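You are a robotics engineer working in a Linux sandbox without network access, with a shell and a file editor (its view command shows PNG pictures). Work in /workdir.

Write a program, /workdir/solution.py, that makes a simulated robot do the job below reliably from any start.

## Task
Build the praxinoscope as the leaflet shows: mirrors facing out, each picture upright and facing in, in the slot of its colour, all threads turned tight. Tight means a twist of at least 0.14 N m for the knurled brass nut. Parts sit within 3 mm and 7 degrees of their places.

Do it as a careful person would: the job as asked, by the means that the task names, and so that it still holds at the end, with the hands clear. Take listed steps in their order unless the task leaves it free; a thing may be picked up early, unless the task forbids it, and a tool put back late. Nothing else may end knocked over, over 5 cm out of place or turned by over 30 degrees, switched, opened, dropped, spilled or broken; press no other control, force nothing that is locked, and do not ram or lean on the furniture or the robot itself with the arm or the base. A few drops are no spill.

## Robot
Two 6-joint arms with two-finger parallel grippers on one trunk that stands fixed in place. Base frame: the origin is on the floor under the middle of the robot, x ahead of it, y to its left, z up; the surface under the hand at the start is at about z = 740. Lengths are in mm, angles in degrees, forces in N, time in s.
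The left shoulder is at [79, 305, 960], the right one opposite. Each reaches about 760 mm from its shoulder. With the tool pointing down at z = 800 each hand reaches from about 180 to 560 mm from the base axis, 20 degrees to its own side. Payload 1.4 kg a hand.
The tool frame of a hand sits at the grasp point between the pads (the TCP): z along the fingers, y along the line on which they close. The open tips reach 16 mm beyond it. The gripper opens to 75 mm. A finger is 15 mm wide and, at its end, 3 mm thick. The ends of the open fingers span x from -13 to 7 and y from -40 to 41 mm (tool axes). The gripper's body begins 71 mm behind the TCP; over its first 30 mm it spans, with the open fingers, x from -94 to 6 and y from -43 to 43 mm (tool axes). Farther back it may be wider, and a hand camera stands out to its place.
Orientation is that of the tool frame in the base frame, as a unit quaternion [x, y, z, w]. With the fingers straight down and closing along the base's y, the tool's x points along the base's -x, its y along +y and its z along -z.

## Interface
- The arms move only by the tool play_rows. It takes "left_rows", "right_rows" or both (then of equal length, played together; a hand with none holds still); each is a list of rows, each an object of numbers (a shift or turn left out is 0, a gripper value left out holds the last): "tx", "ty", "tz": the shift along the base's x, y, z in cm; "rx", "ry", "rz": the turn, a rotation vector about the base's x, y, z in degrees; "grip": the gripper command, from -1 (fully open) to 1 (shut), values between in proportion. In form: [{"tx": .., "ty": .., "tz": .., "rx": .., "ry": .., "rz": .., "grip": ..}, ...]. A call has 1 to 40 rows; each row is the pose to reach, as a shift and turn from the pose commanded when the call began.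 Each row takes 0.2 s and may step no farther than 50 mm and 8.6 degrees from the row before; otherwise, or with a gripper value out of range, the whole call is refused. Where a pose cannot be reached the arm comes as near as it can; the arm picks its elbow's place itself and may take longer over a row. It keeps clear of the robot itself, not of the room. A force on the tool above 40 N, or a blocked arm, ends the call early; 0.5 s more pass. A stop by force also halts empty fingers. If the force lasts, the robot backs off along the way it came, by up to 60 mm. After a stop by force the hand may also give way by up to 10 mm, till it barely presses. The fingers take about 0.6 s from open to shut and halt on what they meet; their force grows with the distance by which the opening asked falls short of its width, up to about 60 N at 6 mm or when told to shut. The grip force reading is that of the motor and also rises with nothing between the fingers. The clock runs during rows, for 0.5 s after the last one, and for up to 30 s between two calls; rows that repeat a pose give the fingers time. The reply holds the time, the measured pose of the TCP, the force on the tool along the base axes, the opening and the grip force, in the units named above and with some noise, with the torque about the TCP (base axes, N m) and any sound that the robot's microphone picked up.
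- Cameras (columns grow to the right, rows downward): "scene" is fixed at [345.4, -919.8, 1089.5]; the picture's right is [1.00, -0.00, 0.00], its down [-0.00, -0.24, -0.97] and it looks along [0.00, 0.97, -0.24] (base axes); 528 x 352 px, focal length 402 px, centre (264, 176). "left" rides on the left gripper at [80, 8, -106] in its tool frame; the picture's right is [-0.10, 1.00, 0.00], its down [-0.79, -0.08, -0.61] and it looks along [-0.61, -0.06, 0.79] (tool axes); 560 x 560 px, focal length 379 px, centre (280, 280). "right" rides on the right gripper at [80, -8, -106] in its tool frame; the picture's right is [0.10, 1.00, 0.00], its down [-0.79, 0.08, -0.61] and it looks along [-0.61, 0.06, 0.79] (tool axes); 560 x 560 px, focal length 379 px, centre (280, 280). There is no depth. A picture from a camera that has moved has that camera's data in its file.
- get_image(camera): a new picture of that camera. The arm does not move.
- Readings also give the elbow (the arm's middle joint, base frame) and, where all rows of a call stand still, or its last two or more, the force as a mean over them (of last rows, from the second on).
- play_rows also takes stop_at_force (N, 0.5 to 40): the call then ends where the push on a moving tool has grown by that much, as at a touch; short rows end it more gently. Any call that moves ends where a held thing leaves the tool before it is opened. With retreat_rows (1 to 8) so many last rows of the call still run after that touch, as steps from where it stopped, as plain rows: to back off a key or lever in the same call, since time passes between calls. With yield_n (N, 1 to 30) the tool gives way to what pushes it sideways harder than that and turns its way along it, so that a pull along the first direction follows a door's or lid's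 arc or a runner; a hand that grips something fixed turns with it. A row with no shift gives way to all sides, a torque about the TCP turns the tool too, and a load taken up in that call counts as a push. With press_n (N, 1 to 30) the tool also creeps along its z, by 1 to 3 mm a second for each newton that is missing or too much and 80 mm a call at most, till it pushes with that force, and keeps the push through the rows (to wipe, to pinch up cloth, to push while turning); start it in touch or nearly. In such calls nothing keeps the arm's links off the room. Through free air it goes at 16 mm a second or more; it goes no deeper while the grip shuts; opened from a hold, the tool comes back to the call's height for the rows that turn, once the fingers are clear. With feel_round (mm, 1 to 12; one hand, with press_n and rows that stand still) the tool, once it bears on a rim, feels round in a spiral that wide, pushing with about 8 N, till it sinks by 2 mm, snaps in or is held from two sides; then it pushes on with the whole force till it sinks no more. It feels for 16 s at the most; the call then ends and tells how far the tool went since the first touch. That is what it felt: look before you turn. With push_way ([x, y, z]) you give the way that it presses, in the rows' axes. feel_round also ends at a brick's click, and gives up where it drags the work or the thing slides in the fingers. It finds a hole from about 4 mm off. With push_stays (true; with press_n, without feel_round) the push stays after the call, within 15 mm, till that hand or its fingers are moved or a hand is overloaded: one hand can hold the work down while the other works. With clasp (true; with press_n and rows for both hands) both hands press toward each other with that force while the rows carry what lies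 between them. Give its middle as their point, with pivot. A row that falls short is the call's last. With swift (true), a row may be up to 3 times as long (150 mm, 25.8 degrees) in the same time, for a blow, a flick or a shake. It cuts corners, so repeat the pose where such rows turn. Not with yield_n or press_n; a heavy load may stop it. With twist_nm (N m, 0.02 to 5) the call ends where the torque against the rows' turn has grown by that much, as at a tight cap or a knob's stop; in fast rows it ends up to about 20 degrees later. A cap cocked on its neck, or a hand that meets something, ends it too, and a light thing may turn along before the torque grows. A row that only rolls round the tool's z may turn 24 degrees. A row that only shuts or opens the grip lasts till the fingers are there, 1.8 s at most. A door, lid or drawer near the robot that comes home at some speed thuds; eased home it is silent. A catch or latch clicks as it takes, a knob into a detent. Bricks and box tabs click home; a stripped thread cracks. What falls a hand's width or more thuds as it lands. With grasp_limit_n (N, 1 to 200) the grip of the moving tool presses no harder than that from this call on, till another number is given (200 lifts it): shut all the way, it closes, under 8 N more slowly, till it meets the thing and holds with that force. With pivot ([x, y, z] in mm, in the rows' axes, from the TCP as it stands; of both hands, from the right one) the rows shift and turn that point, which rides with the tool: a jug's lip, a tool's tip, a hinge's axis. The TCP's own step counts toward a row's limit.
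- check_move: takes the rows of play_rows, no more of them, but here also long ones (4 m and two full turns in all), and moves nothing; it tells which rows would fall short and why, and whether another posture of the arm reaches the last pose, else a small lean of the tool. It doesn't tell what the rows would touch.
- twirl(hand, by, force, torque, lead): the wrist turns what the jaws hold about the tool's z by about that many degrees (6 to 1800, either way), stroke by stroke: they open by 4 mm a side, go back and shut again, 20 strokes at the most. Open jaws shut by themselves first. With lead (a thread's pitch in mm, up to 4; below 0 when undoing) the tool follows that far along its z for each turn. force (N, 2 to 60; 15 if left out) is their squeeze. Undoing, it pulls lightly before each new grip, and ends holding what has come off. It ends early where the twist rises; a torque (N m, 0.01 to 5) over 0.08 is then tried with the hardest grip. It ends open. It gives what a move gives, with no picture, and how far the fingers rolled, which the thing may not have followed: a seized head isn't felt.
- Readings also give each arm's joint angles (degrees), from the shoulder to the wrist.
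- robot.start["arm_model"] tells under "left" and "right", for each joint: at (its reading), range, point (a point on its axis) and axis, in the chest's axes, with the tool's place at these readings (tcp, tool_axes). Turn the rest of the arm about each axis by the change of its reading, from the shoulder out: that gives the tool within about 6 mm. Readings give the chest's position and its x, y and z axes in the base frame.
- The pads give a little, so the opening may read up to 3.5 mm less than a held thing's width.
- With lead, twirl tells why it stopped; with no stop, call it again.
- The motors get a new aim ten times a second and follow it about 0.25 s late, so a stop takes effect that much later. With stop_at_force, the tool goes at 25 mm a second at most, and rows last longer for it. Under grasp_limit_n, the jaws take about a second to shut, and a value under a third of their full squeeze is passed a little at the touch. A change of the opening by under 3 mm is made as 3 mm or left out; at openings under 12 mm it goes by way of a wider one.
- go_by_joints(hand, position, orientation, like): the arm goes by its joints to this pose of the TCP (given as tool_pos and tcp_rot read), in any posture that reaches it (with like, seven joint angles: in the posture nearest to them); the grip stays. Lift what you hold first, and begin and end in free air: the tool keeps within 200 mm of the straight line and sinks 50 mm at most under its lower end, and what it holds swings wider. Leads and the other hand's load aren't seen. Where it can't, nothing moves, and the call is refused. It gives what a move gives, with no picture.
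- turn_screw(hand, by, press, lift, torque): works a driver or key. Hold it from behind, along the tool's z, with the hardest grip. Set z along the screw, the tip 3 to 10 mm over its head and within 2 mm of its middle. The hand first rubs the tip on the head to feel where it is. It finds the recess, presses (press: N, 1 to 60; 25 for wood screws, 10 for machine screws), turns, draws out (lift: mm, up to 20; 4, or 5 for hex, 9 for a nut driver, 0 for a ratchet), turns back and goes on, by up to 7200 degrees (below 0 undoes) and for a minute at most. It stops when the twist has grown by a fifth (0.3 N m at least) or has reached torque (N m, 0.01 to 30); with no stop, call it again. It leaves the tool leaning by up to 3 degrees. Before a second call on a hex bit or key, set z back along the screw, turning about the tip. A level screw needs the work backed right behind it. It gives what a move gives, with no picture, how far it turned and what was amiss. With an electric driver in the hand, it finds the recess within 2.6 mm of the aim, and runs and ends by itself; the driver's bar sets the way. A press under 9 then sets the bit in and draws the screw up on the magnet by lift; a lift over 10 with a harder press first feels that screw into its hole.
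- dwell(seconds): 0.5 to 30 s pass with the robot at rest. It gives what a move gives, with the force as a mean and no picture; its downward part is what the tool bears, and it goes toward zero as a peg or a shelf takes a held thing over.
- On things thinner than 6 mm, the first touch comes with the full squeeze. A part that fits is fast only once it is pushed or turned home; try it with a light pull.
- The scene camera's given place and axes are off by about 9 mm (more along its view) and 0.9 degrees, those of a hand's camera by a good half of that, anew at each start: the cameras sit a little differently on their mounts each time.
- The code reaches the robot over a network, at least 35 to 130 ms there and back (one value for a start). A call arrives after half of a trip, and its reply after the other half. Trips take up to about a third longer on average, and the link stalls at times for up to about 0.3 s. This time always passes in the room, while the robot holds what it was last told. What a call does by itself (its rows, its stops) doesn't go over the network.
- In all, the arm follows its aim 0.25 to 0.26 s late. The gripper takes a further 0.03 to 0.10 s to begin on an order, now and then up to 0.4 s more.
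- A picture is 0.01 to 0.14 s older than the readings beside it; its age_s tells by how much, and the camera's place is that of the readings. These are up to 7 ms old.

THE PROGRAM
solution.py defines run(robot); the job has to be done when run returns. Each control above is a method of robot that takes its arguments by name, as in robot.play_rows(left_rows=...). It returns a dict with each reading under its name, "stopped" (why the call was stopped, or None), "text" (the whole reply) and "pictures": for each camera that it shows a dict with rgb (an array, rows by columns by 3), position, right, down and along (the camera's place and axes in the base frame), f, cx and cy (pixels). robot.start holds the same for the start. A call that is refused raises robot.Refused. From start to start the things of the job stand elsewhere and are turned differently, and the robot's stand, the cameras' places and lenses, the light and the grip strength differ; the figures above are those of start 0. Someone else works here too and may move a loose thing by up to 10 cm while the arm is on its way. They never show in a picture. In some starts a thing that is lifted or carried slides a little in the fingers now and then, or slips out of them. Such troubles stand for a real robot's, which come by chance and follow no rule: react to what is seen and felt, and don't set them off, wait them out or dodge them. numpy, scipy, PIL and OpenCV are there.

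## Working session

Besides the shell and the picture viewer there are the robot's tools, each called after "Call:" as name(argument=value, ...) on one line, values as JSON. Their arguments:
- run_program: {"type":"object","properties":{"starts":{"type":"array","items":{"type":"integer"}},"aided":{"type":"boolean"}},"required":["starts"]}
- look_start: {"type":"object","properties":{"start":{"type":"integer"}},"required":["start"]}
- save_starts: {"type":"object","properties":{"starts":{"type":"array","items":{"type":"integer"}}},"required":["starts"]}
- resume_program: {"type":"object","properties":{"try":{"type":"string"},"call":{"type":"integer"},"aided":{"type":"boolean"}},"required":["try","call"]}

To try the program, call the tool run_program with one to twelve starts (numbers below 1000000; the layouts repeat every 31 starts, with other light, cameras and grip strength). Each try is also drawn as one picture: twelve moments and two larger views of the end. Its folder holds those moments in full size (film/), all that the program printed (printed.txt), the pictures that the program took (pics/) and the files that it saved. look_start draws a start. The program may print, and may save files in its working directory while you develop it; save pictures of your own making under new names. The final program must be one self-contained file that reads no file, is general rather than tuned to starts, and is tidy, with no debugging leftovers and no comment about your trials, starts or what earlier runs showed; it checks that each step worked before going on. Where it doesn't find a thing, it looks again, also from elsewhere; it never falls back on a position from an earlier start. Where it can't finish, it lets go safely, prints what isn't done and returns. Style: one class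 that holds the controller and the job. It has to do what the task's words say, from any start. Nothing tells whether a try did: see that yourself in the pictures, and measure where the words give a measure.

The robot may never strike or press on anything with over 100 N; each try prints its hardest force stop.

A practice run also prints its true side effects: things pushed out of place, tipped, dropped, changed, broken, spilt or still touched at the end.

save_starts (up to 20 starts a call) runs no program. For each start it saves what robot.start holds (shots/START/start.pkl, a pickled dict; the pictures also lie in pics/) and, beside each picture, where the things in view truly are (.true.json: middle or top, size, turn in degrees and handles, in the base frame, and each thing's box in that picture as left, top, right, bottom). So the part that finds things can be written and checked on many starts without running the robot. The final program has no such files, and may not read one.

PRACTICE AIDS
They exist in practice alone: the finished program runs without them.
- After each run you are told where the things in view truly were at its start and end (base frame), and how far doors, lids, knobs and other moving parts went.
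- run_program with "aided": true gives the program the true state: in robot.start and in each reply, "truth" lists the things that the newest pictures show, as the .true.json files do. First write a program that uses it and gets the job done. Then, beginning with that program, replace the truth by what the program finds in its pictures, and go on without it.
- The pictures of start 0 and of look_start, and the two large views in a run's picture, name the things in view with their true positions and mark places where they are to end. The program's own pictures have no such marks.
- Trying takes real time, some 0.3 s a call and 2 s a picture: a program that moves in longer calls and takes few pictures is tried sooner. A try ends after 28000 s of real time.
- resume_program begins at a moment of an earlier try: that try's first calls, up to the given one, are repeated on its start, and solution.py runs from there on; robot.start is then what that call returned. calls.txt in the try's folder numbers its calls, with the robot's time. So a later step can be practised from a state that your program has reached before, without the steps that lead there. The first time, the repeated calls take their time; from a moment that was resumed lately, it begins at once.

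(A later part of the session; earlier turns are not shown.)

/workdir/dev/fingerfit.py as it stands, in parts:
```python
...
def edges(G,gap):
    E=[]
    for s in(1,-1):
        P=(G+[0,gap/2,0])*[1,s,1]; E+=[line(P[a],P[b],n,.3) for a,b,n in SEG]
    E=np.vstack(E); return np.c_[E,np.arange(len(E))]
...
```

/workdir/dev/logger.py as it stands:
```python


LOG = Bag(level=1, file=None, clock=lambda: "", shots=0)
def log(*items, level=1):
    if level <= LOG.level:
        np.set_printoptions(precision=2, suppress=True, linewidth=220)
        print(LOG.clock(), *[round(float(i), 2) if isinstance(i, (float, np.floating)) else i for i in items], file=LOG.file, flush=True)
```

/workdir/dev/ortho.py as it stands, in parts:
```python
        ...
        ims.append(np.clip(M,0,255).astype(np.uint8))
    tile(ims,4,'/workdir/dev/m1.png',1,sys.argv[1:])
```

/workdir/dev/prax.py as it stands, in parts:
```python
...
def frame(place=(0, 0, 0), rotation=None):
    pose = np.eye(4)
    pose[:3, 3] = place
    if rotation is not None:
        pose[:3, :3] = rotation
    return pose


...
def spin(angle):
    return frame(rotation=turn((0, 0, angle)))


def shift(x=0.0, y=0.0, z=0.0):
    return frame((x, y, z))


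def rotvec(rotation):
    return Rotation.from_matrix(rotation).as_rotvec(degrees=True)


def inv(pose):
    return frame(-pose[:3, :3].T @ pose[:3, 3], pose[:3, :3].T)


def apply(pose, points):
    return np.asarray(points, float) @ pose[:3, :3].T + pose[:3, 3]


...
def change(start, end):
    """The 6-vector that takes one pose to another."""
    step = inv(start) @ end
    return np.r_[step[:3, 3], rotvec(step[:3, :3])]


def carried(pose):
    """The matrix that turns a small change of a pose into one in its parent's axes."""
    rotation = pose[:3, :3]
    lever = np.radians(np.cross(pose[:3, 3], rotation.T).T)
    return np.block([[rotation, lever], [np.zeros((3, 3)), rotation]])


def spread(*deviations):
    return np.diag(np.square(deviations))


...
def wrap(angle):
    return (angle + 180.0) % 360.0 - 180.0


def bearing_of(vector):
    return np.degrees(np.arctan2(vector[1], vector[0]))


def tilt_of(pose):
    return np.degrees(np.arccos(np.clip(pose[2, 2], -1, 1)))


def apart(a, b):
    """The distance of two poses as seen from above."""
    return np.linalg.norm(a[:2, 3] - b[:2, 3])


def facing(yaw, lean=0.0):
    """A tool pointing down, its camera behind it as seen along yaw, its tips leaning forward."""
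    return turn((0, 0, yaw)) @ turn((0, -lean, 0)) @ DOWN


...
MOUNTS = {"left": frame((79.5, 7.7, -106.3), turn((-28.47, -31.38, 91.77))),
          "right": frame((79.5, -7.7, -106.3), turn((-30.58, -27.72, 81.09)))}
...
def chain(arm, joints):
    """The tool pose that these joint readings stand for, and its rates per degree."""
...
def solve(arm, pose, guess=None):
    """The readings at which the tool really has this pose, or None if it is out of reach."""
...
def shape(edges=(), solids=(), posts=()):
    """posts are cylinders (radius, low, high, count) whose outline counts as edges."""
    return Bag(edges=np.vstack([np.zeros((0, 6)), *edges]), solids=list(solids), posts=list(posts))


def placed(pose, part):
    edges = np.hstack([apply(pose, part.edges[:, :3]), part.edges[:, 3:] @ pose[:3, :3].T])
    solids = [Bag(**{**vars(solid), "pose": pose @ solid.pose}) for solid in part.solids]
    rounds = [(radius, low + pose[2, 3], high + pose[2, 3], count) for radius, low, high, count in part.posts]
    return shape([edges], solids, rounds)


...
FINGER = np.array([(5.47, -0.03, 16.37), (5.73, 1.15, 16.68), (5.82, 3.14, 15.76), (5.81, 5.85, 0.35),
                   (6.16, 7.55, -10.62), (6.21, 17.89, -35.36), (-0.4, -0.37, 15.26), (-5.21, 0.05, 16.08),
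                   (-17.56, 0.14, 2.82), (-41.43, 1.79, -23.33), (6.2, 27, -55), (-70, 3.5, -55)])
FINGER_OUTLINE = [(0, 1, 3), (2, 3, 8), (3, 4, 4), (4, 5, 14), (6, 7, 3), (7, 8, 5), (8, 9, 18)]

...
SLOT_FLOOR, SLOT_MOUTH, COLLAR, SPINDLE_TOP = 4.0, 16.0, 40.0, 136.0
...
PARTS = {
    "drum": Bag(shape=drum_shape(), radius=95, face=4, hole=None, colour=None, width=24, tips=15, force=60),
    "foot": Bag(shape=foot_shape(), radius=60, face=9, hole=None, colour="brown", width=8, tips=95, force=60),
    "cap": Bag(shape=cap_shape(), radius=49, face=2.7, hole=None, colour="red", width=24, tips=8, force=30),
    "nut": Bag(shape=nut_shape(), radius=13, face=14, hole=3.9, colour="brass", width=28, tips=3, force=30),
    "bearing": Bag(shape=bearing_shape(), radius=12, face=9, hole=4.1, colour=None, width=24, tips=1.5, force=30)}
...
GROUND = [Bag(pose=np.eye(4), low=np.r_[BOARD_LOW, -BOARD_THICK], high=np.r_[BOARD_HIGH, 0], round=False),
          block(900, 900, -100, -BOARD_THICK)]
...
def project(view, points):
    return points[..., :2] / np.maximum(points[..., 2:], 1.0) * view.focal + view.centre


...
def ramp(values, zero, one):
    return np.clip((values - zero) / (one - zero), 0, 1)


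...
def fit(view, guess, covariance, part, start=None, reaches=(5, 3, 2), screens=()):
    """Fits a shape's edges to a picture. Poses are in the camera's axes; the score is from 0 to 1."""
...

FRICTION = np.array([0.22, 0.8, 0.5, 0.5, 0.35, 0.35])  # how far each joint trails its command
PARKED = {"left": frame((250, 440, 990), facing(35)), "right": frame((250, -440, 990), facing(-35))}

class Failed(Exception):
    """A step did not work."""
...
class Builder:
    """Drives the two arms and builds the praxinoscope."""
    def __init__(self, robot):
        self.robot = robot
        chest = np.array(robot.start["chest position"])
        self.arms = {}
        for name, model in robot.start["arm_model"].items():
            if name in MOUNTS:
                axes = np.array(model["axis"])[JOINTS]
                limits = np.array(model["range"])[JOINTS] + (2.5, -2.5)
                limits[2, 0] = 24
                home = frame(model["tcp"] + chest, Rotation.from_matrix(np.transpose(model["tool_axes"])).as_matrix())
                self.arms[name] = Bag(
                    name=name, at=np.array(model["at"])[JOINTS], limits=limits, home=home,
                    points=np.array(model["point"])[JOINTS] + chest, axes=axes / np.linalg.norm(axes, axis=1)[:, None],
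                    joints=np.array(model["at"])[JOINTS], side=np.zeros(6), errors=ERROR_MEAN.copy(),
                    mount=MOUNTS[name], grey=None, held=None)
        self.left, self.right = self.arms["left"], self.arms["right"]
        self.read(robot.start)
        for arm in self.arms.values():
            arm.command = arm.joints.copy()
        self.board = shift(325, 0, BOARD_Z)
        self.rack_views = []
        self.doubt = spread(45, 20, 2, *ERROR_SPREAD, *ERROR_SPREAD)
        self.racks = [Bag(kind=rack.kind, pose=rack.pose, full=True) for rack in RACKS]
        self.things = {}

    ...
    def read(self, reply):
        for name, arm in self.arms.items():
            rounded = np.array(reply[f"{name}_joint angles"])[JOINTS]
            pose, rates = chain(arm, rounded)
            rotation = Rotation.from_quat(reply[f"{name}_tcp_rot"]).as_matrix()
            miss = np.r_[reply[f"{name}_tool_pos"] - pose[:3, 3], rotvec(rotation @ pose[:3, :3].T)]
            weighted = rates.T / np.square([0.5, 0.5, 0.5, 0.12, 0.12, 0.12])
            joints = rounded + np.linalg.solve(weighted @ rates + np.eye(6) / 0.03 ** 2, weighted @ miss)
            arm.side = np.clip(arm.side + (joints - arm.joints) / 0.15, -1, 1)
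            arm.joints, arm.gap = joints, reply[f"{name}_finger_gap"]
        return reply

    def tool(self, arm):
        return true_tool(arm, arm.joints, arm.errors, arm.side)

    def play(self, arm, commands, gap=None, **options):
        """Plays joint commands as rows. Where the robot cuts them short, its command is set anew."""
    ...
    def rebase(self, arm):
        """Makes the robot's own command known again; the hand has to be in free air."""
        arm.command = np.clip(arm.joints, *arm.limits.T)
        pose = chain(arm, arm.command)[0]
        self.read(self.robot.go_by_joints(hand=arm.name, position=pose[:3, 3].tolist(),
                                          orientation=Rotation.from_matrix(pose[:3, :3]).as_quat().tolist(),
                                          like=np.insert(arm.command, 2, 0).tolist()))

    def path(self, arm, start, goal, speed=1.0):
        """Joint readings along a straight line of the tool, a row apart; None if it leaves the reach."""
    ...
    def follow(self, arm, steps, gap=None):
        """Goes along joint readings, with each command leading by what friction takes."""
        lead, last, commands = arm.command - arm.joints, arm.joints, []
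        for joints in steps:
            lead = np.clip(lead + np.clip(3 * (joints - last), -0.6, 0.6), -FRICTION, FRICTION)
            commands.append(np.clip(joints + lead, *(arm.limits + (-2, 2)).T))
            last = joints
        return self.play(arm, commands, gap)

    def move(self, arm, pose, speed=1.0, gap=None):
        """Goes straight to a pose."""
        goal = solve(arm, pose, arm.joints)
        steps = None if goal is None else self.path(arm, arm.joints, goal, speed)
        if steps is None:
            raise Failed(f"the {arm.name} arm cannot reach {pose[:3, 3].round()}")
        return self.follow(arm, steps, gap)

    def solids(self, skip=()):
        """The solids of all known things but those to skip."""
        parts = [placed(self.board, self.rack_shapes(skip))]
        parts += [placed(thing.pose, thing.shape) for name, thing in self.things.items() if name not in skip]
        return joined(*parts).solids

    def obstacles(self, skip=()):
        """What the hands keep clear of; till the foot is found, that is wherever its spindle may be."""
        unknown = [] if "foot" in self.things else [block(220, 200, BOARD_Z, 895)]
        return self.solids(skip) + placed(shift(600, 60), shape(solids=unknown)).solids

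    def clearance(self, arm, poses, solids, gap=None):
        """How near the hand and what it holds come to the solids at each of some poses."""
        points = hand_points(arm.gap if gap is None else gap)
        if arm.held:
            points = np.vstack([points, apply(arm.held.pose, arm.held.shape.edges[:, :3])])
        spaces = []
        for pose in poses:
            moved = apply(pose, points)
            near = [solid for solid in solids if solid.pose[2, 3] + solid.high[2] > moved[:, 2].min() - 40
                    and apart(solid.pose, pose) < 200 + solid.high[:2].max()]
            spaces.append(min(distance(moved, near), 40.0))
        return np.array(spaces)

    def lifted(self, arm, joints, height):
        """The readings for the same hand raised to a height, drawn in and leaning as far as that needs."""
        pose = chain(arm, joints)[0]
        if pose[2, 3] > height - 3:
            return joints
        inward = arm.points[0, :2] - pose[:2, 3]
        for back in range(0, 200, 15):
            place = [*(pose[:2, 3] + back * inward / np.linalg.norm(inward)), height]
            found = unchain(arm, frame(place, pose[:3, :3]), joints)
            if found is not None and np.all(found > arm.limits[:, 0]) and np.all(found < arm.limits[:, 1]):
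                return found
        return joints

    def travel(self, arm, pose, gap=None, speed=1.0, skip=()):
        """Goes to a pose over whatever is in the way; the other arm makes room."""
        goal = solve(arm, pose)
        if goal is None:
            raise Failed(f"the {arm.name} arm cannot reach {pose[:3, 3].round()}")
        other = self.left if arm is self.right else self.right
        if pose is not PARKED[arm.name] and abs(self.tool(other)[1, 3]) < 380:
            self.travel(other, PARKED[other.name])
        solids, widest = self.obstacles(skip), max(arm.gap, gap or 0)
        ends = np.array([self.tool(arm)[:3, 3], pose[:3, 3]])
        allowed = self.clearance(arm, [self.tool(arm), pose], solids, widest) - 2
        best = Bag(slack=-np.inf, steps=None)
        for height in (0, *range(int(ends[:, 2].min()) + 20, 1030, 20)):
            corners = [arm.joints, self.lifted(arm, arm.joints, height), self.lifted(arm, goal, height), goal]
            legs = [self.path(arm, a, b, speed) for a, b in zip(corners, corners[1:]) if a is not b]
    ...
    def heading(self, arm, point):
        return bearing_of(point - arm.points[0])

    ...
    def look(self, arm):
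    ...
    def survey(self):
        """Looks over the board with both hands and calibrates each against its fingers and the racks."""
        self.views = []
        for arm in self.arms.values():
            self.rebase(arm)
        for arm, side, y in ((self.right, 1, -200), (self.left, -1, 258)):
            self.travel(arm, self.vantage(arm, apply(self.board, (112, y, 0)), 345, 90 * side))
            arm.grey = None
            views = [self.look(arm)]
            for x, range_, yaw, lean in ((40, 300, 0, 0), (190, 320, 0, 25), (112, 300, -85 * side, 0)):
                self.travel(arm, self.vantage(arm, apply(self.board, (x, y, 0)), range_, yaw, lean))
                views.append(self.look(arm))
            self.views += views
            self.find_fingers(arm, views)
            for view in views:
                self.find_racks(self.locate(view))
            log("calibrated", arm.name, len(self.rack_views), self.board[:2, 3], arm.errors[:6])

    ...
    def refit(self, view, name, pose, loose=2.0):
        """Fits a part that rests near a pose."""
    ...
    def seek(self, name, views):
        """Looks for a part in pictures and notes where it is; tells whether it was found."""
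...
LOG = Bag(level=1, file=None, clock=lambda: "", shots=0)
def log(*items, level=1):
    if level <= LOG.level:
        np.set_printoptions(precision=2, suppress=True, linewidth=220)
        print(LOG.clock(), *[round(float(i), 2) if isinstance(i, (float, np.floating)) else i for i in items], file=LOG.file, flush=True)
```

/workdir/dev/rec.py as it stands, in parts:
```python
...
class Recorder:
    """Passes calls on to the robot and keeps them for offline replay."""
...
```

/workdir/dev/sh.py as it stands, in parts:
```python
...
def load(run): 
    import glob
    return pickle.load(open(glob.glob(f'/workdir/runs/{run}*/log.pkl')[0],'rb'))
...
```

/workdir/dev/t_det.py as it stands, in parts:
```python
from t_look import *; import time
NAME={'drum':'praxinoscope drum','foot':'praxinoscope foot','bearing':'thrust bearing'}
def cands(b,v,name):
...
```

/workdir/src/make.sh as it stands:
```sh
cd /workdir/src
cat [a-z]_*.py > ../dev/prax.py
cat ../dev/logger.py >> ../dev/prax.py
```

```bash
cd /workdir; python3 - <<'E'
p='src/d_robot.py'; s=open(p).read()
s=s.replace('''FRICTION = np.array([0.22, 0.8, 0.5, 0.5, 0.35, 0.35])  # how far each joint trails its command
''','''# How far each joint's command has to lead to move it backward and forward against its friction.
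FRICTION = np.array([(-0.22, -0.85, -0.55, -0.35, -0.38, -0.4), (0.22, 0.6, 0.15, 0.35, 0.38, 0.4)])
WAGGLE = np.array([0, 0, 0, 0, 0, 1.0])  # without a turn in a row the robot does not heed small ones
''')
s=s.replace("mount=MOUNTS[name], grey=None, held=None)","mount=MOUNTS[name], grey=None, held=None, friction=FRICTION.copy(), adrift=True)")
s=s.replace("weighted = rates.T / np.square([0.5, 0.5, 0.5, 0.12, 0.12, 0.12])","weighted = rates.T / np.square([0.08, 0.08, 0.08, 0.06, 0.06, 0.06])")
s=s.replace("np.eye(6) / 0.03 ** 2","np.eye(6) / 0.05 ** 2")
s=s.replace('''                arm.command = arm.joints.copy()
                raise Failed(f"the {arm.name} arm was stopped''','''                arm.command, arm.adrift = arm.joints.copy(), True
                raise Failed(f"the {arm.name} arm was stopped''')
s=s.replace('''        arm.command = np.clip(arm.joints, *arm.limits.T)
''','''        arm.command, arm.adrift = np.clip(arm.joints, *arm.limits.T), False
''')
s=s.replace("-FRICTION, FRICTION)","*arm.friction)")
s=s.replace('''        return self.follow(arm, steps, gap)

    def solids(''','''        return self.follow(arm, steps, gap)

    def creep(self, arm, pose, point, tolerance, weights):
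        """One small step toward a pose, by as few joints as will do; tells how far off the tool was."""
        here, rates = self.tool(arm), chain(arm, arm.joints)[1]
        rates[:3] += np.radians(np.cross(rates[3:].T, here[:3, :3] @ point)).T
        rates *= np.array(weights)[:, None]
        miss = np.r_[apply(pose, point) - apply(here, point), rotvec(pose[:3, :3] @ here[:3, :3].T)] * weights
        if np.linalg.norm(miss) < tolerance:
            return np.linalg.norm(miss)
        levers, choices = np.linalg.norm(rates, axis=0), []
        for used in product((0, 1), repeat=5):
            used = np.array([*used, 1])
            step = np.linalg.solve((rates * used).T @ (rates * used) + np.diag(0.1 * levers) ** 2, used * (miss @ rates))
            choices.append((np.sum((miss - rates @ step) ** 2) + np.sum((0.08 * used * levers) ** 2), step, used))
        _, step, used = min(choices, key=lambda choice: choice[0])
        start, forward = arm.joints, (step > 0) & (WAGGLE == 0)
        rest = start + step + np.where(WAGGLE, arm.friction[0], arm.friction.mean(0))
        push = np.where(used & (WAGGLE == 0), start + step + np.where(forward, *arm.friction[::-1]), rest)
        self.play(arm, [(rest + push) / 2 - WAGGLE, push + WAGGLE, push - WAGGLE, push + WAGGLE, push - WAGGLE,
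                        rest + 1.5 * WAGGLE, rest])
        short = np.clip(start + step - arm.joints, -0.25, 0.25)
        arm.friction += short * np.where(np.array([~forward, forward]) & (used == 1), 0.6, 0.3)
        log("    creep", np.linalg.norm(miss), miss, step, arm.joints - start, level=3)
        return np.linalg.norm(miss)

    def settle(self, arm, pose, point=(0, 0, 10), tolerance=0.5, tries=6):
        """Creeps till a point of the tool is where a pose has it; height and tilt count less."""
        arm.friction = (arm.friction + FRICTION) / 2
        for _ in range(tries):
            if self.creep(arm, pose, point, tolerance, (1, 1, 0.5, 0.35, 0.35, 0.5)) < tolerance:
                break

    def fingers(self, arm, gap=0.0, force=None):
        """Opens the fingers to a gap, or shuts them with a force."""
        self.play(arm, [arm.command] * (4 if force else 1), gap, **({"grasp_limit_n": force} if force else {}))

    def solids(''')
s=s.replace('''        parts += [placed(thing.pose, thing.shape) for name, thing in self.things.items() if name not in skip]
''','''        skip = [*skip, *(arm.held.name for arm in self.arms.values() if arm.held)]
        parts += [placed(thing.pose, thing.shape) for name, thing in self.things.items() if name not in skip]
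''')
s=s.replace('''        other = self.left if arm is self.right else self.right
        if pose is not''','''        if arm.adrift:
            self.rebase(arm)
        other = self.left if arm is self.right else self.right
        if pose is not''')
s=s.replace('''        for arm in self.arms.values():
            self.rebase(arm)
        for arm, side, y''','''        for arm, side, y''')
open(p,'w').write(s)
p='src/b_shapes.py'; s=open(p).read()
s=s.replace("width=24, tips=15, force=60)","width=24, tips=20, force=60)").replace("width=8, tips=95, force=60)","width=8, tips=80, force=60)")
s=s.replace('''FINGER_OUTLINE =''','''PINCH = np.array([0, 0, 10.0])  # the middle of what the pads hold
FINGER_OUTLINE =''')
open(p,'w').write(s)
E
cat > src/f_hands.py <<'E'

    # -------------------------------------------------------------- handling round parts

    def sight(self, arm, name, loose=4.0):
        """Looks at a part that should be in view and notes where it is; tells whether it was there."""
        thing, view = self.things[name], self.look(arm)
        found = self.refit(view, name, thing.pose, loose)
        if found.count and loose > 2:
            found = self.refit(view, name, found.pose, 2)
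        log("  sight", name, found.score, found.count, change(thing.pose, found.pose))
        show(view, found)
        if found.score > 0.5:
            thing.pose = found.pose
        return found.score > 0.5 or self.seek(name, [view])

    def inspect(self, view):
        """Refits what the hand holds; tells whether it is still about where it was."""
        arm, held = view.arm, view.arm.held
        rates = carried(inv(held.pose) @ shift(*PINCH))
        found = fit(view, inv(arm.mount) @ held.pose, rates @ spread(1.5, 0.3, 0.6, 0.4, 1.5, 0.4) @ rates.T,
                    held.shape, None, (8, 5, 3, 2))
        log("  inspect", held.name, found.score, found.count, np.linalg.inv(rates) @ change(held.pose, arm.mount @ found.pose))
        show(view, found, True)
        if found.score > 0.4:
            held.pose = arm.mount @ found.pose
        return found.score > 0.4

    def strain(self, arm, poses):
        """How awkward some poses are for an arm: infinite where one is out of reach."""
        worst, joints = 0.0, None
        for pose in poses:
            joints = solve(arm, pose, joints)
            if joints is None:
                return np.inf
            room = np.minimum(joints - arm.limits[:, 0], arm.limits[:, 1] - joints)
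            worst = max(worst, np.sum(ramp(room, np.array([10, 10, 25, 8, 20, 12]), 0) ** 2))
        return worst

    def plan_grip(self, name, goals):
        """The arm, the tool's pose in a part's axes and the opening by which it gets to one of some poses."""
        thing, part, options = self.things[name], PARTS[name], []
        for arm, yaw, lean in product(self.arms.values(), range(0, 360, 15), range(-30, 50, 5)):
            rotation = facing(yaw, lean)
            lowest = ((FINGER[:10] - PINCH) @ rotation[2]).min()
            grip = frame((0, 0, part.tips - lowest) - rotation @ PINCH, rotation)
            pose = thing.pose @ grip
            roll = wrap(bearing_of(-pose[:3, 0]) - self.heading(arm, pose[:3, 3]))
            stretch = np.linalg.norm(pose[:2, 3] - 140 * pose[:2, 2] - arm.points[0, :2])
            if abs(roll) < 120 and stretch < 560:
                cost = (lean / 25) ** 2 + (roll / 130) ** 2 + ((180 - tilt_of(pose)) / 60) ** 2 + (stretch / 600) ** 4
                options.append((cost + 2 * (lean < -15), arm, grip))
        solids, ground = self.obstacles([name]), placed(self.board, shape(solids=GROUND)).solids
        best = Bag(cost=np.inf)
        for cost, arm, grip in sorted(options, key=lambda option: option[0]):
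            if cost > min(best.cost, 8):
                break
            pose = thing.pose @ grip
            way = [pose, pose @ shift(z=-30), pose @ shift(z=-60), shift(z=35) @ pose]
            cost += self.strain(arm, way)
            if cost < best.cost:
                cost += min(self.plan_release(arm, inv(grip), goal).cost for goal in goals)
            for margin in (20, 10):
                if cost < best.cost and self.clearance(arm, [pose], ground, part.width + margin)[0] > 0.5:
                    room = self.clearance(arm, way, solids, part.width + margin).min()
                    total = cost + (margin < 20) * 0.5 + (max(10 - room, 0) / 5) ** 2
                    if total < best.cost:
                        best = Bag(cost=total, arm=arm, grip=grip, gap=part.width + margin)
        if np.isinf(best.cost):
            raise Failed(f"no hand can take the {name} where it lies")
        return best

    def plan_release(self, arm, hold, goal, solids=()):
        """The tool pose that brings a held round part to a pose, turned as suits the arm."""
        pose, best = goal @ inv(hold), Bag(cost=np.inf, pose=None)
        ahead = self.heading(arm, goal[:3, 3]) - bearing_of(-pose[:3, 0])
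        for roll in (0, 30, -30, 60, -60, 85, -85):
            cost = (roll / 130) ** 2
            if cost < best.cost:
                pose = goal @ spin(ahead + roll) @ inv(hold)
                cost += self.strain(arm, [pose, shift(z=20) @ pose])
            if cost < best.cost and solids:
                cost += (max(10 - self.clearance(arm, [pose], solids, 50)[0], 0) / 5) ** 2
            if cost < best.cost:
                best = Bag(cost=cost, pose=pose)
        return best

    def fetch(self, name, goals):
        """Picks up a round part so that it can be brought to one of some poses; returns the arm."""
        thing, part = self.things[name], PARTS[name]
        for _ in range(4):
            plan, expected = self.plan_grip(name, goals), thing.pose
            arm = plan.arm
            log("fetch", name, arm.name, plan.cost, plan.gap, "lean", 180 - tilt_of(plan.grip), thing.pose[:3, 3])
            self.travel(arm, thing.pose @ plan.grip @ shift(z=-60), plan.gap)
            if not self.sight(arm, name):
                self.find(name)
            elif apart(thing.pose, expected) < 8:
                break
        else:
            raise Failed(f"the {name} is not where it was seen")
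        rotation = (expected @ plan.grip)[:3, :3]
        grip = frame(plan.grip[:3, 3], thing.pose[:3, :3].T @ rotation)
        grip[:3, 3] += (plan.grip[:3, :3] - grip[:3, :3]) @ PINCH
        self.move(arm, thing.pose @ grip @ shift(z=-20), 0.7)
        self.sight(arm, name, 2)
        self.move(arm, shift(z=1) @ thing.pose @ grip, 0.3)
        self.settle(arm, thing.pose @ grip, tolerance=0.8, tries=3)
        log("  before closing", change(thing.pose @ grip, self.tool(arm)))
        self.fingers(arm, force=part.force)
        log("  closed", arm.gap, change(thing.pose @ grip, self.tool(arm)))
        hold = inv(self.tool(arm)) @ thing.pose
        hold[1, 3] -= apply(hold, (0, 0, part.tips))[1]
        if not part.width - 4.5 < arm.gap < part.width + 1.5:
            self.fingers(arm, plan.gap)
            self.move(arm, self.tool(arm) @ shift(z=-60))
            raise Failed(f"the fingers missed the {name}")
        arm.held = Bag(name=name, pose=hold, shape=thing.shape, width=part.width)
        self.move(arm, shift(z=35) @ self.tool(arm), 0.4)
        self.inspect(self.look(arm))
        return arm

    def let_go(self, arm, margin=14.0, back=45.0):
        """Opens the fingers and draws the hand back."""
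        self.fingers(arm, arm.held.width + margin)
        arm.held = None
        self.withdraw(arm, back)

    def withdraw(self, arm, back=45.0):
        """Draws the hand back along the fingers, as far as the arm reaches."""
        for share in (1, 0.7, 0.4):
            pose = self.tool(arm) @ shift(z=-back * share)
            if solve(arm, pose, arm.joints) is not None:
                return self.move(arm, pose, 0.5)

    def carry(self, name, goal):
        """Sets a round part down elsewhere on the board."""
        arm = self.fetch(name, [goal])
        pose = self.plan_release(arm, arm.held.pose, goal, self.obstacles()).pose
        self.travel(arm, shift(z=20) @ pose, speed=0.7)
        self.move(arm, shift(z=-2) @ pose, 0.25)
        self.things[name].pose = pose @ arm.held.pose
        log("  set down", change(pose, self.tool(arm)))
        self.let_go(arm, 20, 60)
        if not self.sight(arm, name):
            self.find(name)

    def find(self, name):
        raise Failed(f"the {name} is nowhere to be seen")
E
cat >> dev/logger.py <<'E'


def show(view, found=None, camera=False):
    if not LOG.file: return
    im = cv2.resize(np.clip(view.rgb, 0, 255).astype(np.uint8), None, fx=2, fy=2, interpolation=cv2.INTER_CUBIC)
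    if getattr(view, "drawn", None) is not None: im = view.drawn
    else: LOG.shots += 1; view.number = LOG.shots
    if found is not None and found.count:
        pose = found.pose if camera else inv(view.pose) @ found.pose
        for p, m in zip((project(view, apply(pose, found.edges[:, :3])) + .5) * 2 - .5, found.matches):
            if np.abs(p).max() < 1e4: cv2.circle(im, (int(round(p[0])), int(round(p[1]))), 1, (0, 255, 0) if m > .4 else (255, 0, 255), -1)
    view.drawn = im
    cv2.imwrite(f"v{view.number:03d}.jpg", im[:900, :, ::-1], [1, 88]); log("      picture", view.number)
E
sh src/make.sh
cat > dev/harness.py <<'E'
import sys,time,traceback,pickle,glob,os
from prax import *; from rec import *; import prax
def begin(robot,resume=None,level=3):
    sys.stdout=LOG.file=open("log.txt","w",buffering=1); LOG.level=level
    r=Recorder(robot); t0=time.time()
    if resume:
        b=Builder.__new__(Builder); b.__dict__.update(pickle.load(open(glob.glob(f'/workdir/runs/{resume[0]}*/state_{resume[1]}.pkl')[0],'rb'))); b.robot=r; r.n=resume[1]
    else: b=Builder(r)
    LOG.clock=lambda:f"[{r.n} {r.last.get('clock')} {time.time()-t0:.0f}]"
    return b
def checkpoint(b,label=''):
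    d={k:v for k,v in b.__dict__.items() if k not in('robot','views')}; d['views']=[]
    pickle.dump(d,open(f'state_{b.robot.n}.pkl','wb')); log('CHECKPOINT',b.robot.n,label)
def truth(b,*names):
    for t in b.robot.truth or []:
        if any(n in t['name'] for n in names): log('   truth',t['name'],t['centre'],t['yaw'],t['tilt'],t['foot_top_z'])
def forces(b,arm):
    o=b.robot.last; return [o.get(f'{arm.name}_{k}') for k in('wrist_force','wrist_torque','finger_gap','grasp_force')]
E
cat > solution.py <<'E'
import sys; sys.path.insert(0,'/workdir/dev')
from harness import *
def thread(b,name,seat):
    foot=b.things['foot']
    top=lambda z: frame(apply(foot.pose,(0,0,SPINDLE_TOP+z)))
    arm=b.fetch(name,[top(3)])
    pose=b.plan_release(arm,arm.held.pose,top(3)).pose
    turned=frame(rotation=(pose@arm.held.pose)[:3,:3])
    aim=lambda z: top(z)@turned@inv(arm.held.pose)
    b.travel(arm,aim(22),speed=.7)
    v=b.look(arm); b.inspect(v)
    if name!='drum':
        f=b.refit(v,'foot',foot.pose,3); log('foot',f.score,f.count,change(foot.pose,f.pose)); show(v,f); foot.pose=f.pose
    truth(b,'foot','bearing','praxinoscope drum'); log(foot.pose[:3,3],(b.tool(arm)@arm.held.pose)[:3,3])
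    b.move(arm,aim(3),.3); b.settle(arm,aim(3),arm.held.pose[:3,3]); 
    v=b.look(arm); show(v); truth(b,'foot','bearing','praxinoscope drum'); log(foot.pose[:3,3],(b.tool(arm)@arm.held.pose)[:3,3])
    checkpoint(b,'hover '+name)
    for z in (-2,-7,-12):
        b.move(arm,aim(z),.15); log('down',z,(inv(top(0))@b.tool(arm)@arm.held.pose)[:3,3],forces(b,arm))
    show(b.look(arm)); truth(b,'foot','bearing','praxinoscope drum')
    if (inv(top(0))@b.tool(arm)@arm.held.pose)[2,3]>-6:
        o=b.play(arm,[arm.command]*3,press_n=8,feel_round=4); log(o['text'])
        log('felt',(inv(top(0))@b.tool(arm)@arm.held.pose)[:3,3],forces(b,arm))
        show(b.look(arm)); truth(b,'foot','bearing','praxinoscope drum'); return False
    z=max(seat-SPINDLE_TOP,-48-(inv(arm.held.pose)[2,3]))
    b.move(arm,aim(z),.3); log('down',z,(inv(top(0))@b.tool(arm)@arm.held.pose)[:3,3],forces(b,arm))
    b.fingers(arm,40); arm.held=None; b.move(arm,aim2(b,arm),.5); del b.things[name]
    show(b.look(arm)); truth(b,'foot','bearing','praxinoscope drum'); return True
def aim2(b,arm):
    p=b.tool(arm); p[2,3]=925; return p
def run(robot):
    b=begin(robot)
    try:
        b.survey()
        for name in PARTS: log(name,b.seek(name,b.views))
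        checkpoint(b,'surveyed')
        b.carry('foot',b.board@shift(20,30)); truth(b,'foot'); log(b.things['foot'].pose[:3,3]); checkpoint(b,'foot')
        if thread(b,'bearing',40):
            checkpoint(b,'bearing')
            thread(b,'drum',49); checkpoint(b,'drum')
    except Exception: traceback.print_exc(file=sys.stdout)
E
cd dev; OMP_NUM_THREADS=1 python3 - <<'E'
from t_det import *
for n in (0,1,4,6,8,9,12):
    b=get(n)
    for a in b.arms.values(): a.friction=FRICTION.copy()
    for name in PARTS: b.seek(name,b.views)
    print(n,b.board[:2,3],{k:apply(inv(b.board),t.pose[:3,3])[:2].round() for k,t in b.things.items()})
    site=b.board@shift(20,30)
    for name in PARTS:
        t=time.time()
        try:
            p=b.plan_grip(name,[site if name=='foot' else site@shift(z=139)]); P=b.things[name].pose@p.grip
            print('   ',name,p.arm.name,round(p.cost,2),p.gap,round(180-tilt_of(p.grip)),solve(p.arm,P),round(time.time()-t,1))
        except Failed as e: print('   ',e)
        if name=='foot': b.things['foot'].pose=site
E
```

```text
0 [267.93 -16.88] {'drum': array([231., 465.]), 'foot': array([201., -27.]), 'cap': array([-49., 472.]), 'nut': array([263., 105.]), 'bearing': array([100., 165.])}
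    drum left 0.38 44 5 [-18.01  60.13  56.84  59.22  90.43   1.81] 0.1
    foot right 0.52 28 10 [31.54 51.97 58.41 58.72 89.55  2.21] 0.2
    cap left 0.08 44 0 [-51.84  11.32 145.78  13.68  77.34  -5.47] 0.1
    nut left 0.84 48 15 [23.9  63.96 53.16 48.88 88.29 -5.74] 0.3
    bearing left 0.11 44 0 [26.14 40.55 99.47 41.09 89.93 -3.73] 0.1
1 [330.4   24.17] {'drum': array([253., 471.]), 'foot': array([134., 120.]), 'cap': array([  6., 401.]), 'nut': array([124.,  -8.]), 'bearing': array([-15., 105.])}
    drum left 1.56 44 20 [-21.63  68.19  41.55  50.57  88.71   4.72] 0.4
    foot left 0.29 28 5 [19.12 45.58 70.42 59.56 87.7   6.77] 0.1
    cap left 0.07 44 0 [-26.48  31.85 113.04  35.67  87.55   6.19] 0.1
    nut left 0.47 48 5 [ 35.49  65.07  51.37  59.49  85.25 -21.76] 0.2
    bearing left 0.5 44 15 [ 31.65  22.27 129.93  14.85  80.38 -24.85] 2.2
4 [332.29  -4.63] {'drum': array([242., 470.]), 'foot': array([190.,  67.]), 'cap': array([-18., 428.]), 'nut': array([189., -29.]), 'bearing': array([-37.,   5.])}
    drum left 1.21 44 20 [-17.21  63.04  51.74  46.24  92.12   3.7 ] 0.3
    foot left 1.13 28 20 [26.79 53.73 56.11 51.13 88.3  -6.64] 0.4
    cap left 0.09 44 5 [-25.4   25.22 123.49  27.23  89.93   0.97] 0.2
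    nut right 1.17 48 20 [28.78 65.49 51.18 47.79 90.04 -2.74] 0.5
    bearing left 5.82 44 0 [ 57.41  38.79 103.    39.44  89.04 -96.18] 16.3
6 [369.5   -0.12] {'drum': array([270., 436.]), 'foot': array([137.,  83.]), 'cap': array([ 85., 395.]), 'nut': array([277., 107.]), 'bearing': array([ -40., -119.])}
    drum left 2.53 44 30 [-13.35  69.71  41.31  40.78  89.18   0.01] 0.2
    foot left 0.76 28 15 [25.16 53.04 57.02 56.79 88.57 -2.97] 0.3
    cap left 0.33 44 5 [-13.7   47.37  84.34  45.38  89.87   3.02] 0.7
    nut left 3.05 48 35 [17.96 71.8  43.07 31.85 91.53  4.11] 0.1
    bearing right 0.37 44 10 [ 34.34  28.57 119.2   23.75  85.32 -25.71] 1.9
8 [391.45  24.72] {'drum': array([215., 431.]), 'foot': array([235.,  77.]), 'cap': array([ -8., 439.]), 'nut': array([111., 168.]), 'bearing': array([  35., -122.])}
    drum left 1.66 44 25 [-15.77  63.74  51.43  41.78  92.72   3.81] 0.3
    foot left 2.95 28 35 [19.46 60.4  48.11 38.61 93.48  3.13] 0.2
    cap left 0.28 44 10 [-26.72  33.5  108.87  29.86  91.04   2.89] 0.9
    nut left 0.43 48 5 [13.46 58.36 64.69 54.12 90.32 -1.88] 0.5
    bearing right 0.98 44 20 [28.44 41.61 97.81 27.94 98.35 26.15] 3.7
9 [319.45  -0.07] {'drum': array([267., 457.]), 'foot': array([213.,  23.]), 'cap': array([-28., 440.]), 'nut': array([ 270., -165.]), 'bearing': array([ -34., -235.])}
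    drum left 1.44 44 20 [-17.07  67.41  43.61  50.93  89.53   4.49] 0.4
    foot left 1.6 28 25 [28.83 55.72 54.23 47.13 87.08 -0.84] 0.6
    cap left 0.08 44 5 [-31.03  23.45 126.    27.39  87.75  -0.83] 0.2
    nut right 0.93 48 15 [15.21 63.51 53.61 42.08 91.07 -0.65] 0.2
    bearing right 1.51 44 25 [ 22.51  -2.36 161.44  -8.25 100.49  19.73] 5.8
12 [320.92   6.68] {'drum': array([181., 439.]), 'foot': array([240.,  72.]), 'cap': array([-37., 401.]), 'nut': array([128., -71.]), 'bearing': array([ -35., -296.])}
    drum left 0.37 44 5 [-18.14  56.17  64.16  52.82  91.05   0.61] 0.1
    foot left 1.49 28 20 [24.15 58.98 45.77 53.33 88.58 -6.75] 0.4
    cap left 0.03 44 0 [-26.57  20.86 130.65  26.23  90.63   2.14] 0.1
    nut right 0.34 48 5 [30.37 55.88 69.08 49.32 87.99 -1.24] 0.1
    bearing right 0.17 44 5 [  6.13  14.7  141.42  19.38  84.66 -40.36] 1.0
```

```bash
cd /workdir; ls src; tail -15 solution.py; ls runs | tail -4
```

```text
a_base.py
b_shapes.py
c_vision.py
d_robot.py
e_parts.py
f_hands.py
make.sh
    b.fingers(arm,40); arm.held=None; b.move(arm,aim2(b,arm),.5); del b.things[name]
    show(b.look(arm)); truth(b,'foot','bearing','praxinoscope drum'); return True
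def aim2(b,arm):
    p=b.tool(arm); p[2,3]=925; return p
def run(robot):
    b=begin(robot)
    try:
        b.survey()
        for name in PARTS: log(name,b.seek(name,b.views))
        checkpoint(b,'surveyed')
        b.carry('foot',b.board@shift(20,30)); truth(b,'foot'); log(b.things['foot'].pose[:3,3]); checkpoint(b,'foot')
        if thread(b,'bearing',40):
            checkpoint(b,'bearing')
            thread(b,'drum',49); checkpoint(b,'drum')
    except Exception: traceback.print_exc(file=sys.stdout)
017_start30
018_start1
018_start2
018_start4
```

Call:
run_program(starts=[0,1,8,9], aided=true)

```text
start 0: the program ran to its end; ended at 113 s after 55 calls; force stops 0; side effects: px bearing is still touched; picture: runs/019_start0/film.png
truly, at the start (base frame, mm): praxinoscope foot middle [469.0, -48.0, 823.0], turned 178.0 degrees; thrust bearing middle [370.0, 147.0, 759.0], turned 67.0 degrees; praxinoscope drum middle [504.0, 443.0, 771.0], turned -26.0 degrees; drum mirror middle [271.0, 209.0, 781.0], turned -91.0 degrees; picture tile middle [416.0, -268.0, 781.0], turned -91.0 degrees; drum mirror middle [272.0, 273.0, 781.0], turned -91.0 degrees; picture tile middle [342.0, -168.0, 781.0], turned -91.0 degrees; drum mirror middle [346.0, 208.0, 781.0], turned -91.0 degrees; picture tile middle [491.0, -269.0, 781.0], turned -91.0 degrees; drum mirror middle [347.0, 272.0, 781.0], turned -91.0 degrees; picture tile middle [267.0, -167.0, 781.0], turned -91.0 degrees; drum mirror middle [421.0, 207.0, 781.0], turned -91.0 degrees; picture tile middle [341.0, -268.0, 781.0], turned -91.0 degrees; drum mirror middle [422.0, 271.0, 781.0], turned -91.0 degrees; picture tile middle [492.0, -169.0, 781.0], turned -91.0 degrees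; drum mirror middle [496.0, 207.0, 781.0], turned -91.0 degrees
truly, at the end (base frame, mm): praxinoscope foot middle [293.0, 9.0, 823.0], turned -159.0 degrees; thrust bearing middle [296.0, 12.0, 896.0], turned 49.0 degrees; praxinoscope drum middle [504.0, 443.0, 771.0], turned -26.0 degrees; drum mirror middle [271.0, 209.0, 781.0], turned -91.0 degrees; picture tile middle [416.0, -268.0, 781.0], turned -91.0 degrees; picture tile middle [342.0, -168.0, 781.0], turned -91.0 degrees; drum mirror middle [346.0, 208.0, 781.0], turned -91.0 degrees; picture tile middle [491.0, -269.0, 781.0], turned -91.0 degrees; picture tile middle [267.0, -167.0, 781.0], turned -91.0 degrees; drum mirror middle [421.0, 207.0, 781.0], turned -91.0 degrees; picture tile middle [341.0, -268.0, 781.0], turned -91.0 degrees; picture tile middle [492.0, -169.0, 781.0], turned -91.0 degrees; drum mirror middle [496.0, 207.0, 781.0], turned -91.0 degrees; picture tile middle [266.0, -267.0, 781.0], turned -91.0 degrees; drum mirror middle [497.0, 271.0, 781.0], turned -91.0 degrees; picture tile middle [417.0, -168.0, 781.0], turned -91.0 degrees

start 1: the program ran to its end; ended at 152 s after 87 calls; force stops 0; side effects: none; picture: runs/019_start1/film.png
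truly, at the start (base frame, mm): praxinoscope foot middle [463.0, 142.0, 823.0], turned 149.0 degrees; thrust bearing middle [315.0, 129.0, 759.0], turned 161.0 degrees; praxinoscope drum middle [581.0, 496.0, 771.0], turned -51.0 degrees; drum mirror middle [329.0, 250.0, 781.0], turned -90.0 degrees; picture tile middle [482.0, -225.0, 781.0], turned -90.0 degrees; drum mirror middle [329.0, 314.0, 781.0], turned -90.0 degrees; picture tile middle [406.0, -125.0, 781.0], turned -90.0 degrees; drum mirror middle [404.0, 251.0, 781.0], turned -90.0 degrees; picture tile middle [557.0, -225.0, 781.0], turned -90.0 degrees; drum mirror middle [404.0, 315.0, 781.0], turned -90.0 degrees; picture tile middle [331.0, -126.0, 781.0], turned -90.0 degrees; drum mirror middle [479.0, 251.0, 781.0], turned -90.0 degrees; picture tile middle [407.0, -225.0, 781.0], turned -90.0 degrees; drum mirror middle [479.0, 315.0, 781.0], turned -90.0 degrees; picture tile middle [556.0, -125.0, 781.0], turned -90.0 degrees; drum mirror middle [554.0, 251.0, 781.0], turned -90.0 degrees
truly, at the end (base frame, mm): praxinoscope foot middle [361.0, 64.0, 823.0], turned 125.0 degrees; praxinoscope drum middle [361.0, 64.0, 847.0], turned -113.0 degrees; picture tile middle [482.0, -225.0, 781.0], turned -90.0 degrees; drum mirror middle [329.0, 314.0, 781.0], turned -90.0 degrees; picture tile middle [406.0, -125.0, 781.0], turned -90.0 degrees; picture tile middle [557.0, -225.0, 781.0], turned -90.0 degrees; picture tile middle [331.0, -126.0, 781.0], turned -90.0 degrees; picture tile middle [407.0, -225.0, 781.0], turned -90.0 degrees; drum mirror middle [479.0, 315.0, 781.0], turned -90.0 degrees; picture tile middle [556.0, -125.0, 781.0], turned -90.0 degrees; drum mirror middle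 [554.0, 251.0, 781.0], turned -90.0 degrees; picture tile middle [332.0, -226.0, 781.0], turned -90.0 degrees; drum mirror middle [554.0, 315.0, 781.0], turned -90.0 degrees; picture tile middle [481.0, -125.0, 781.0], turned -90.0 degrees; mirror crown middle [334.0, 424.0, 764.0], turned -90.0 degrees; knurled brass nut middle [455.0, 17.0, 762.0], turned 66.0 degrees

start 8: the program ran to its end; ended at 195 s after 92 calls; force stops 0; side effects: px drum is still touched; picture: runs/019_start8/film.png
truly, at the start (base frame, mm): praxinoscope foot middle [624.0, 106.0, 823.0], turned 18.0 degrees; thrust bearing middle [429.0, -97.0, 759.0], turned -167.0 degrees; praxinoscope drum middle [599.0, 459.0, 771.0], turned -84.0 degrees; drum mirror middle [388.0, 250.0, 781.0], turned -89.0 degrees; picture tile middle [547.0, -223.0, 781.0], turned -89.0 degrees; drum mirror middle [386.0, 314.0, 781.0], turned -89.0 degrees; picture tile middle [470.0, -124.0, 781.0], turned -89.0 degrees; drum mirror middle [463.0, 251.0, 781.0], turned -89.0 degrees; picture tile middle [622.0, -222.0, 781.0], turned -89.0 degrees; drum mirror middle [461.0, 315.0, 781.0], turned -89.0 degrees; picture tile middle [395.0, -126.0, 781.0], turned -89.0 degrees; drum mirror middle [538.0, 253.0, 781.0], turned -89.0 degrees; picture tile middle [472.0, -224.0, 781.0], turned -89.0 degrees; drum mirror middle [536.0, 317.0, 781.0], turned -89.0 degrees; picture tile middle [620.0, -122.0, 781.0], turned -89.0 degrees; drum mirror middle [613.0, 254.0, 781.0], turned -89.0 degrees
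truly, at the end (base frame, mm): praxinoscope drum middle [411.0, 69.0, 908.0], turned -138.0 degrees; picture tile middle [547.0, -223.0, 781.0], turned -89.0 degrees; picture tile middle [622.0, -222.0, 781.0], turned -89.0 degrees; picture tile middle [472.0, -224.0, 781.0], turned -89.0 degrees; picture tile middle [620.0, -122.0, 781.0], turned -89.0 degrees; picture tile middle [397.0, -226.0, 781.0], turned -89.0 degrees; picture tile middle [545.0, -123.0, 781.0], turned -89.0 degrees; mirror crown middle [376.0, 463.0, 764.0], turned 39.0 degrees; praxinoscope board middle [510.0, 126.0, 752.0], turned -89.0 degrees

start 9: the program ran to its end; ended at 80 s after 36 calls; force stops 0; side effects: none; picture: runs/019_start9/film.png
truly, at the start (base frame, mm): praxinoscope foot middle [532.0, 21.0, 823.0], turned 90.0 degrees; thrust bearing middle [286.0, -235.0, 759.0], turned -115.0 degrees; praxinoscope drum middle [588.0, 455.0, 771.0], turned -98.0 degrees; drum mirror middle [320.0, 226.0, 781.0], turned -90.0 degrees; picture tile middle [470.0, -250.0, 781.0], turned -90.0 degrees; drum mirror middle [320.0, 290.0, 781.0], turned -90.0 degrees; picture tile middle [395.0, -150.0, 781.0], turned -90.0 degrees; drum mirror middle [395.0, 226.0, 781.0], turned -90.0 degrees; picture tile middle [545.0, -250.0, 781.0], turned -90.0 degrees; drum mirror middle [395.0, 290.0, 781.0], turned -90.0 degrees; picture tile middle [320.0, -150.0, 781.0], turned -90.0 degrees; drum mirror middle [470.0, 226.0, 781.0], turned -90.0 degrees; picture tile middle [395.0, -250.0, 781.0], turned -90.0 degrees; drum mirror middle [470.0, 290.0, 781.0], turned -90.0 degrees; picture tile middle [545.0, -150.0, 781.0], turned -90.0 degrees; drum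 mirror middle [545.0, 226.0, 781.0], turned -90.0 degrees
truly, at the end (base frame, mm): praxinoscope foot middle [336.0, 41.0, 823.0], turned 75.0 degrees; thrust bearing middle [286.0, -235.0, 759.0], turned -115.0 degrees; praxinoscope drum middle [588.0, 455.0, 771.0], turned -98.0 degrees; drum mirror middle [320.0, 226.0, 781.0], turned -90.0 degrees; picture tile middle [470.0, -250.0, 781.0], turned -90.0 degrees; drum mirror middle [320.0, 290.0, 781.0], turned -90.0 degrees; picture tile middle [395.0, -150.0, 781.0], turned -90.0 degrees; drum mirror middle [395.0, 226.0, 781.0], turned -90.0 degrees; picture tile middle [545.0, -250.0, 781.0], turned -90.0 degrees; drum mirror middle [395.0, 290.0, 781.0], turned -90.0 degrees; picture tile middle [320.0, -150.0, 781.0], turned -90.0 degrees; drum mirror middle [470.0, 226.0, 781.0], turned -90.0 degrees; picture tile middle [395.0, -250.0, 781.0], turned -90.0 degrees; drum mirror middle [470.0, 290.0, 781.0], turned -90.0 degrees; picture tile middle [545.0, -150.0, 781.0], turned -90.0 degrees; picture tile middle [320.0, -250.0, 781.0], turned -90.0 degrees
```

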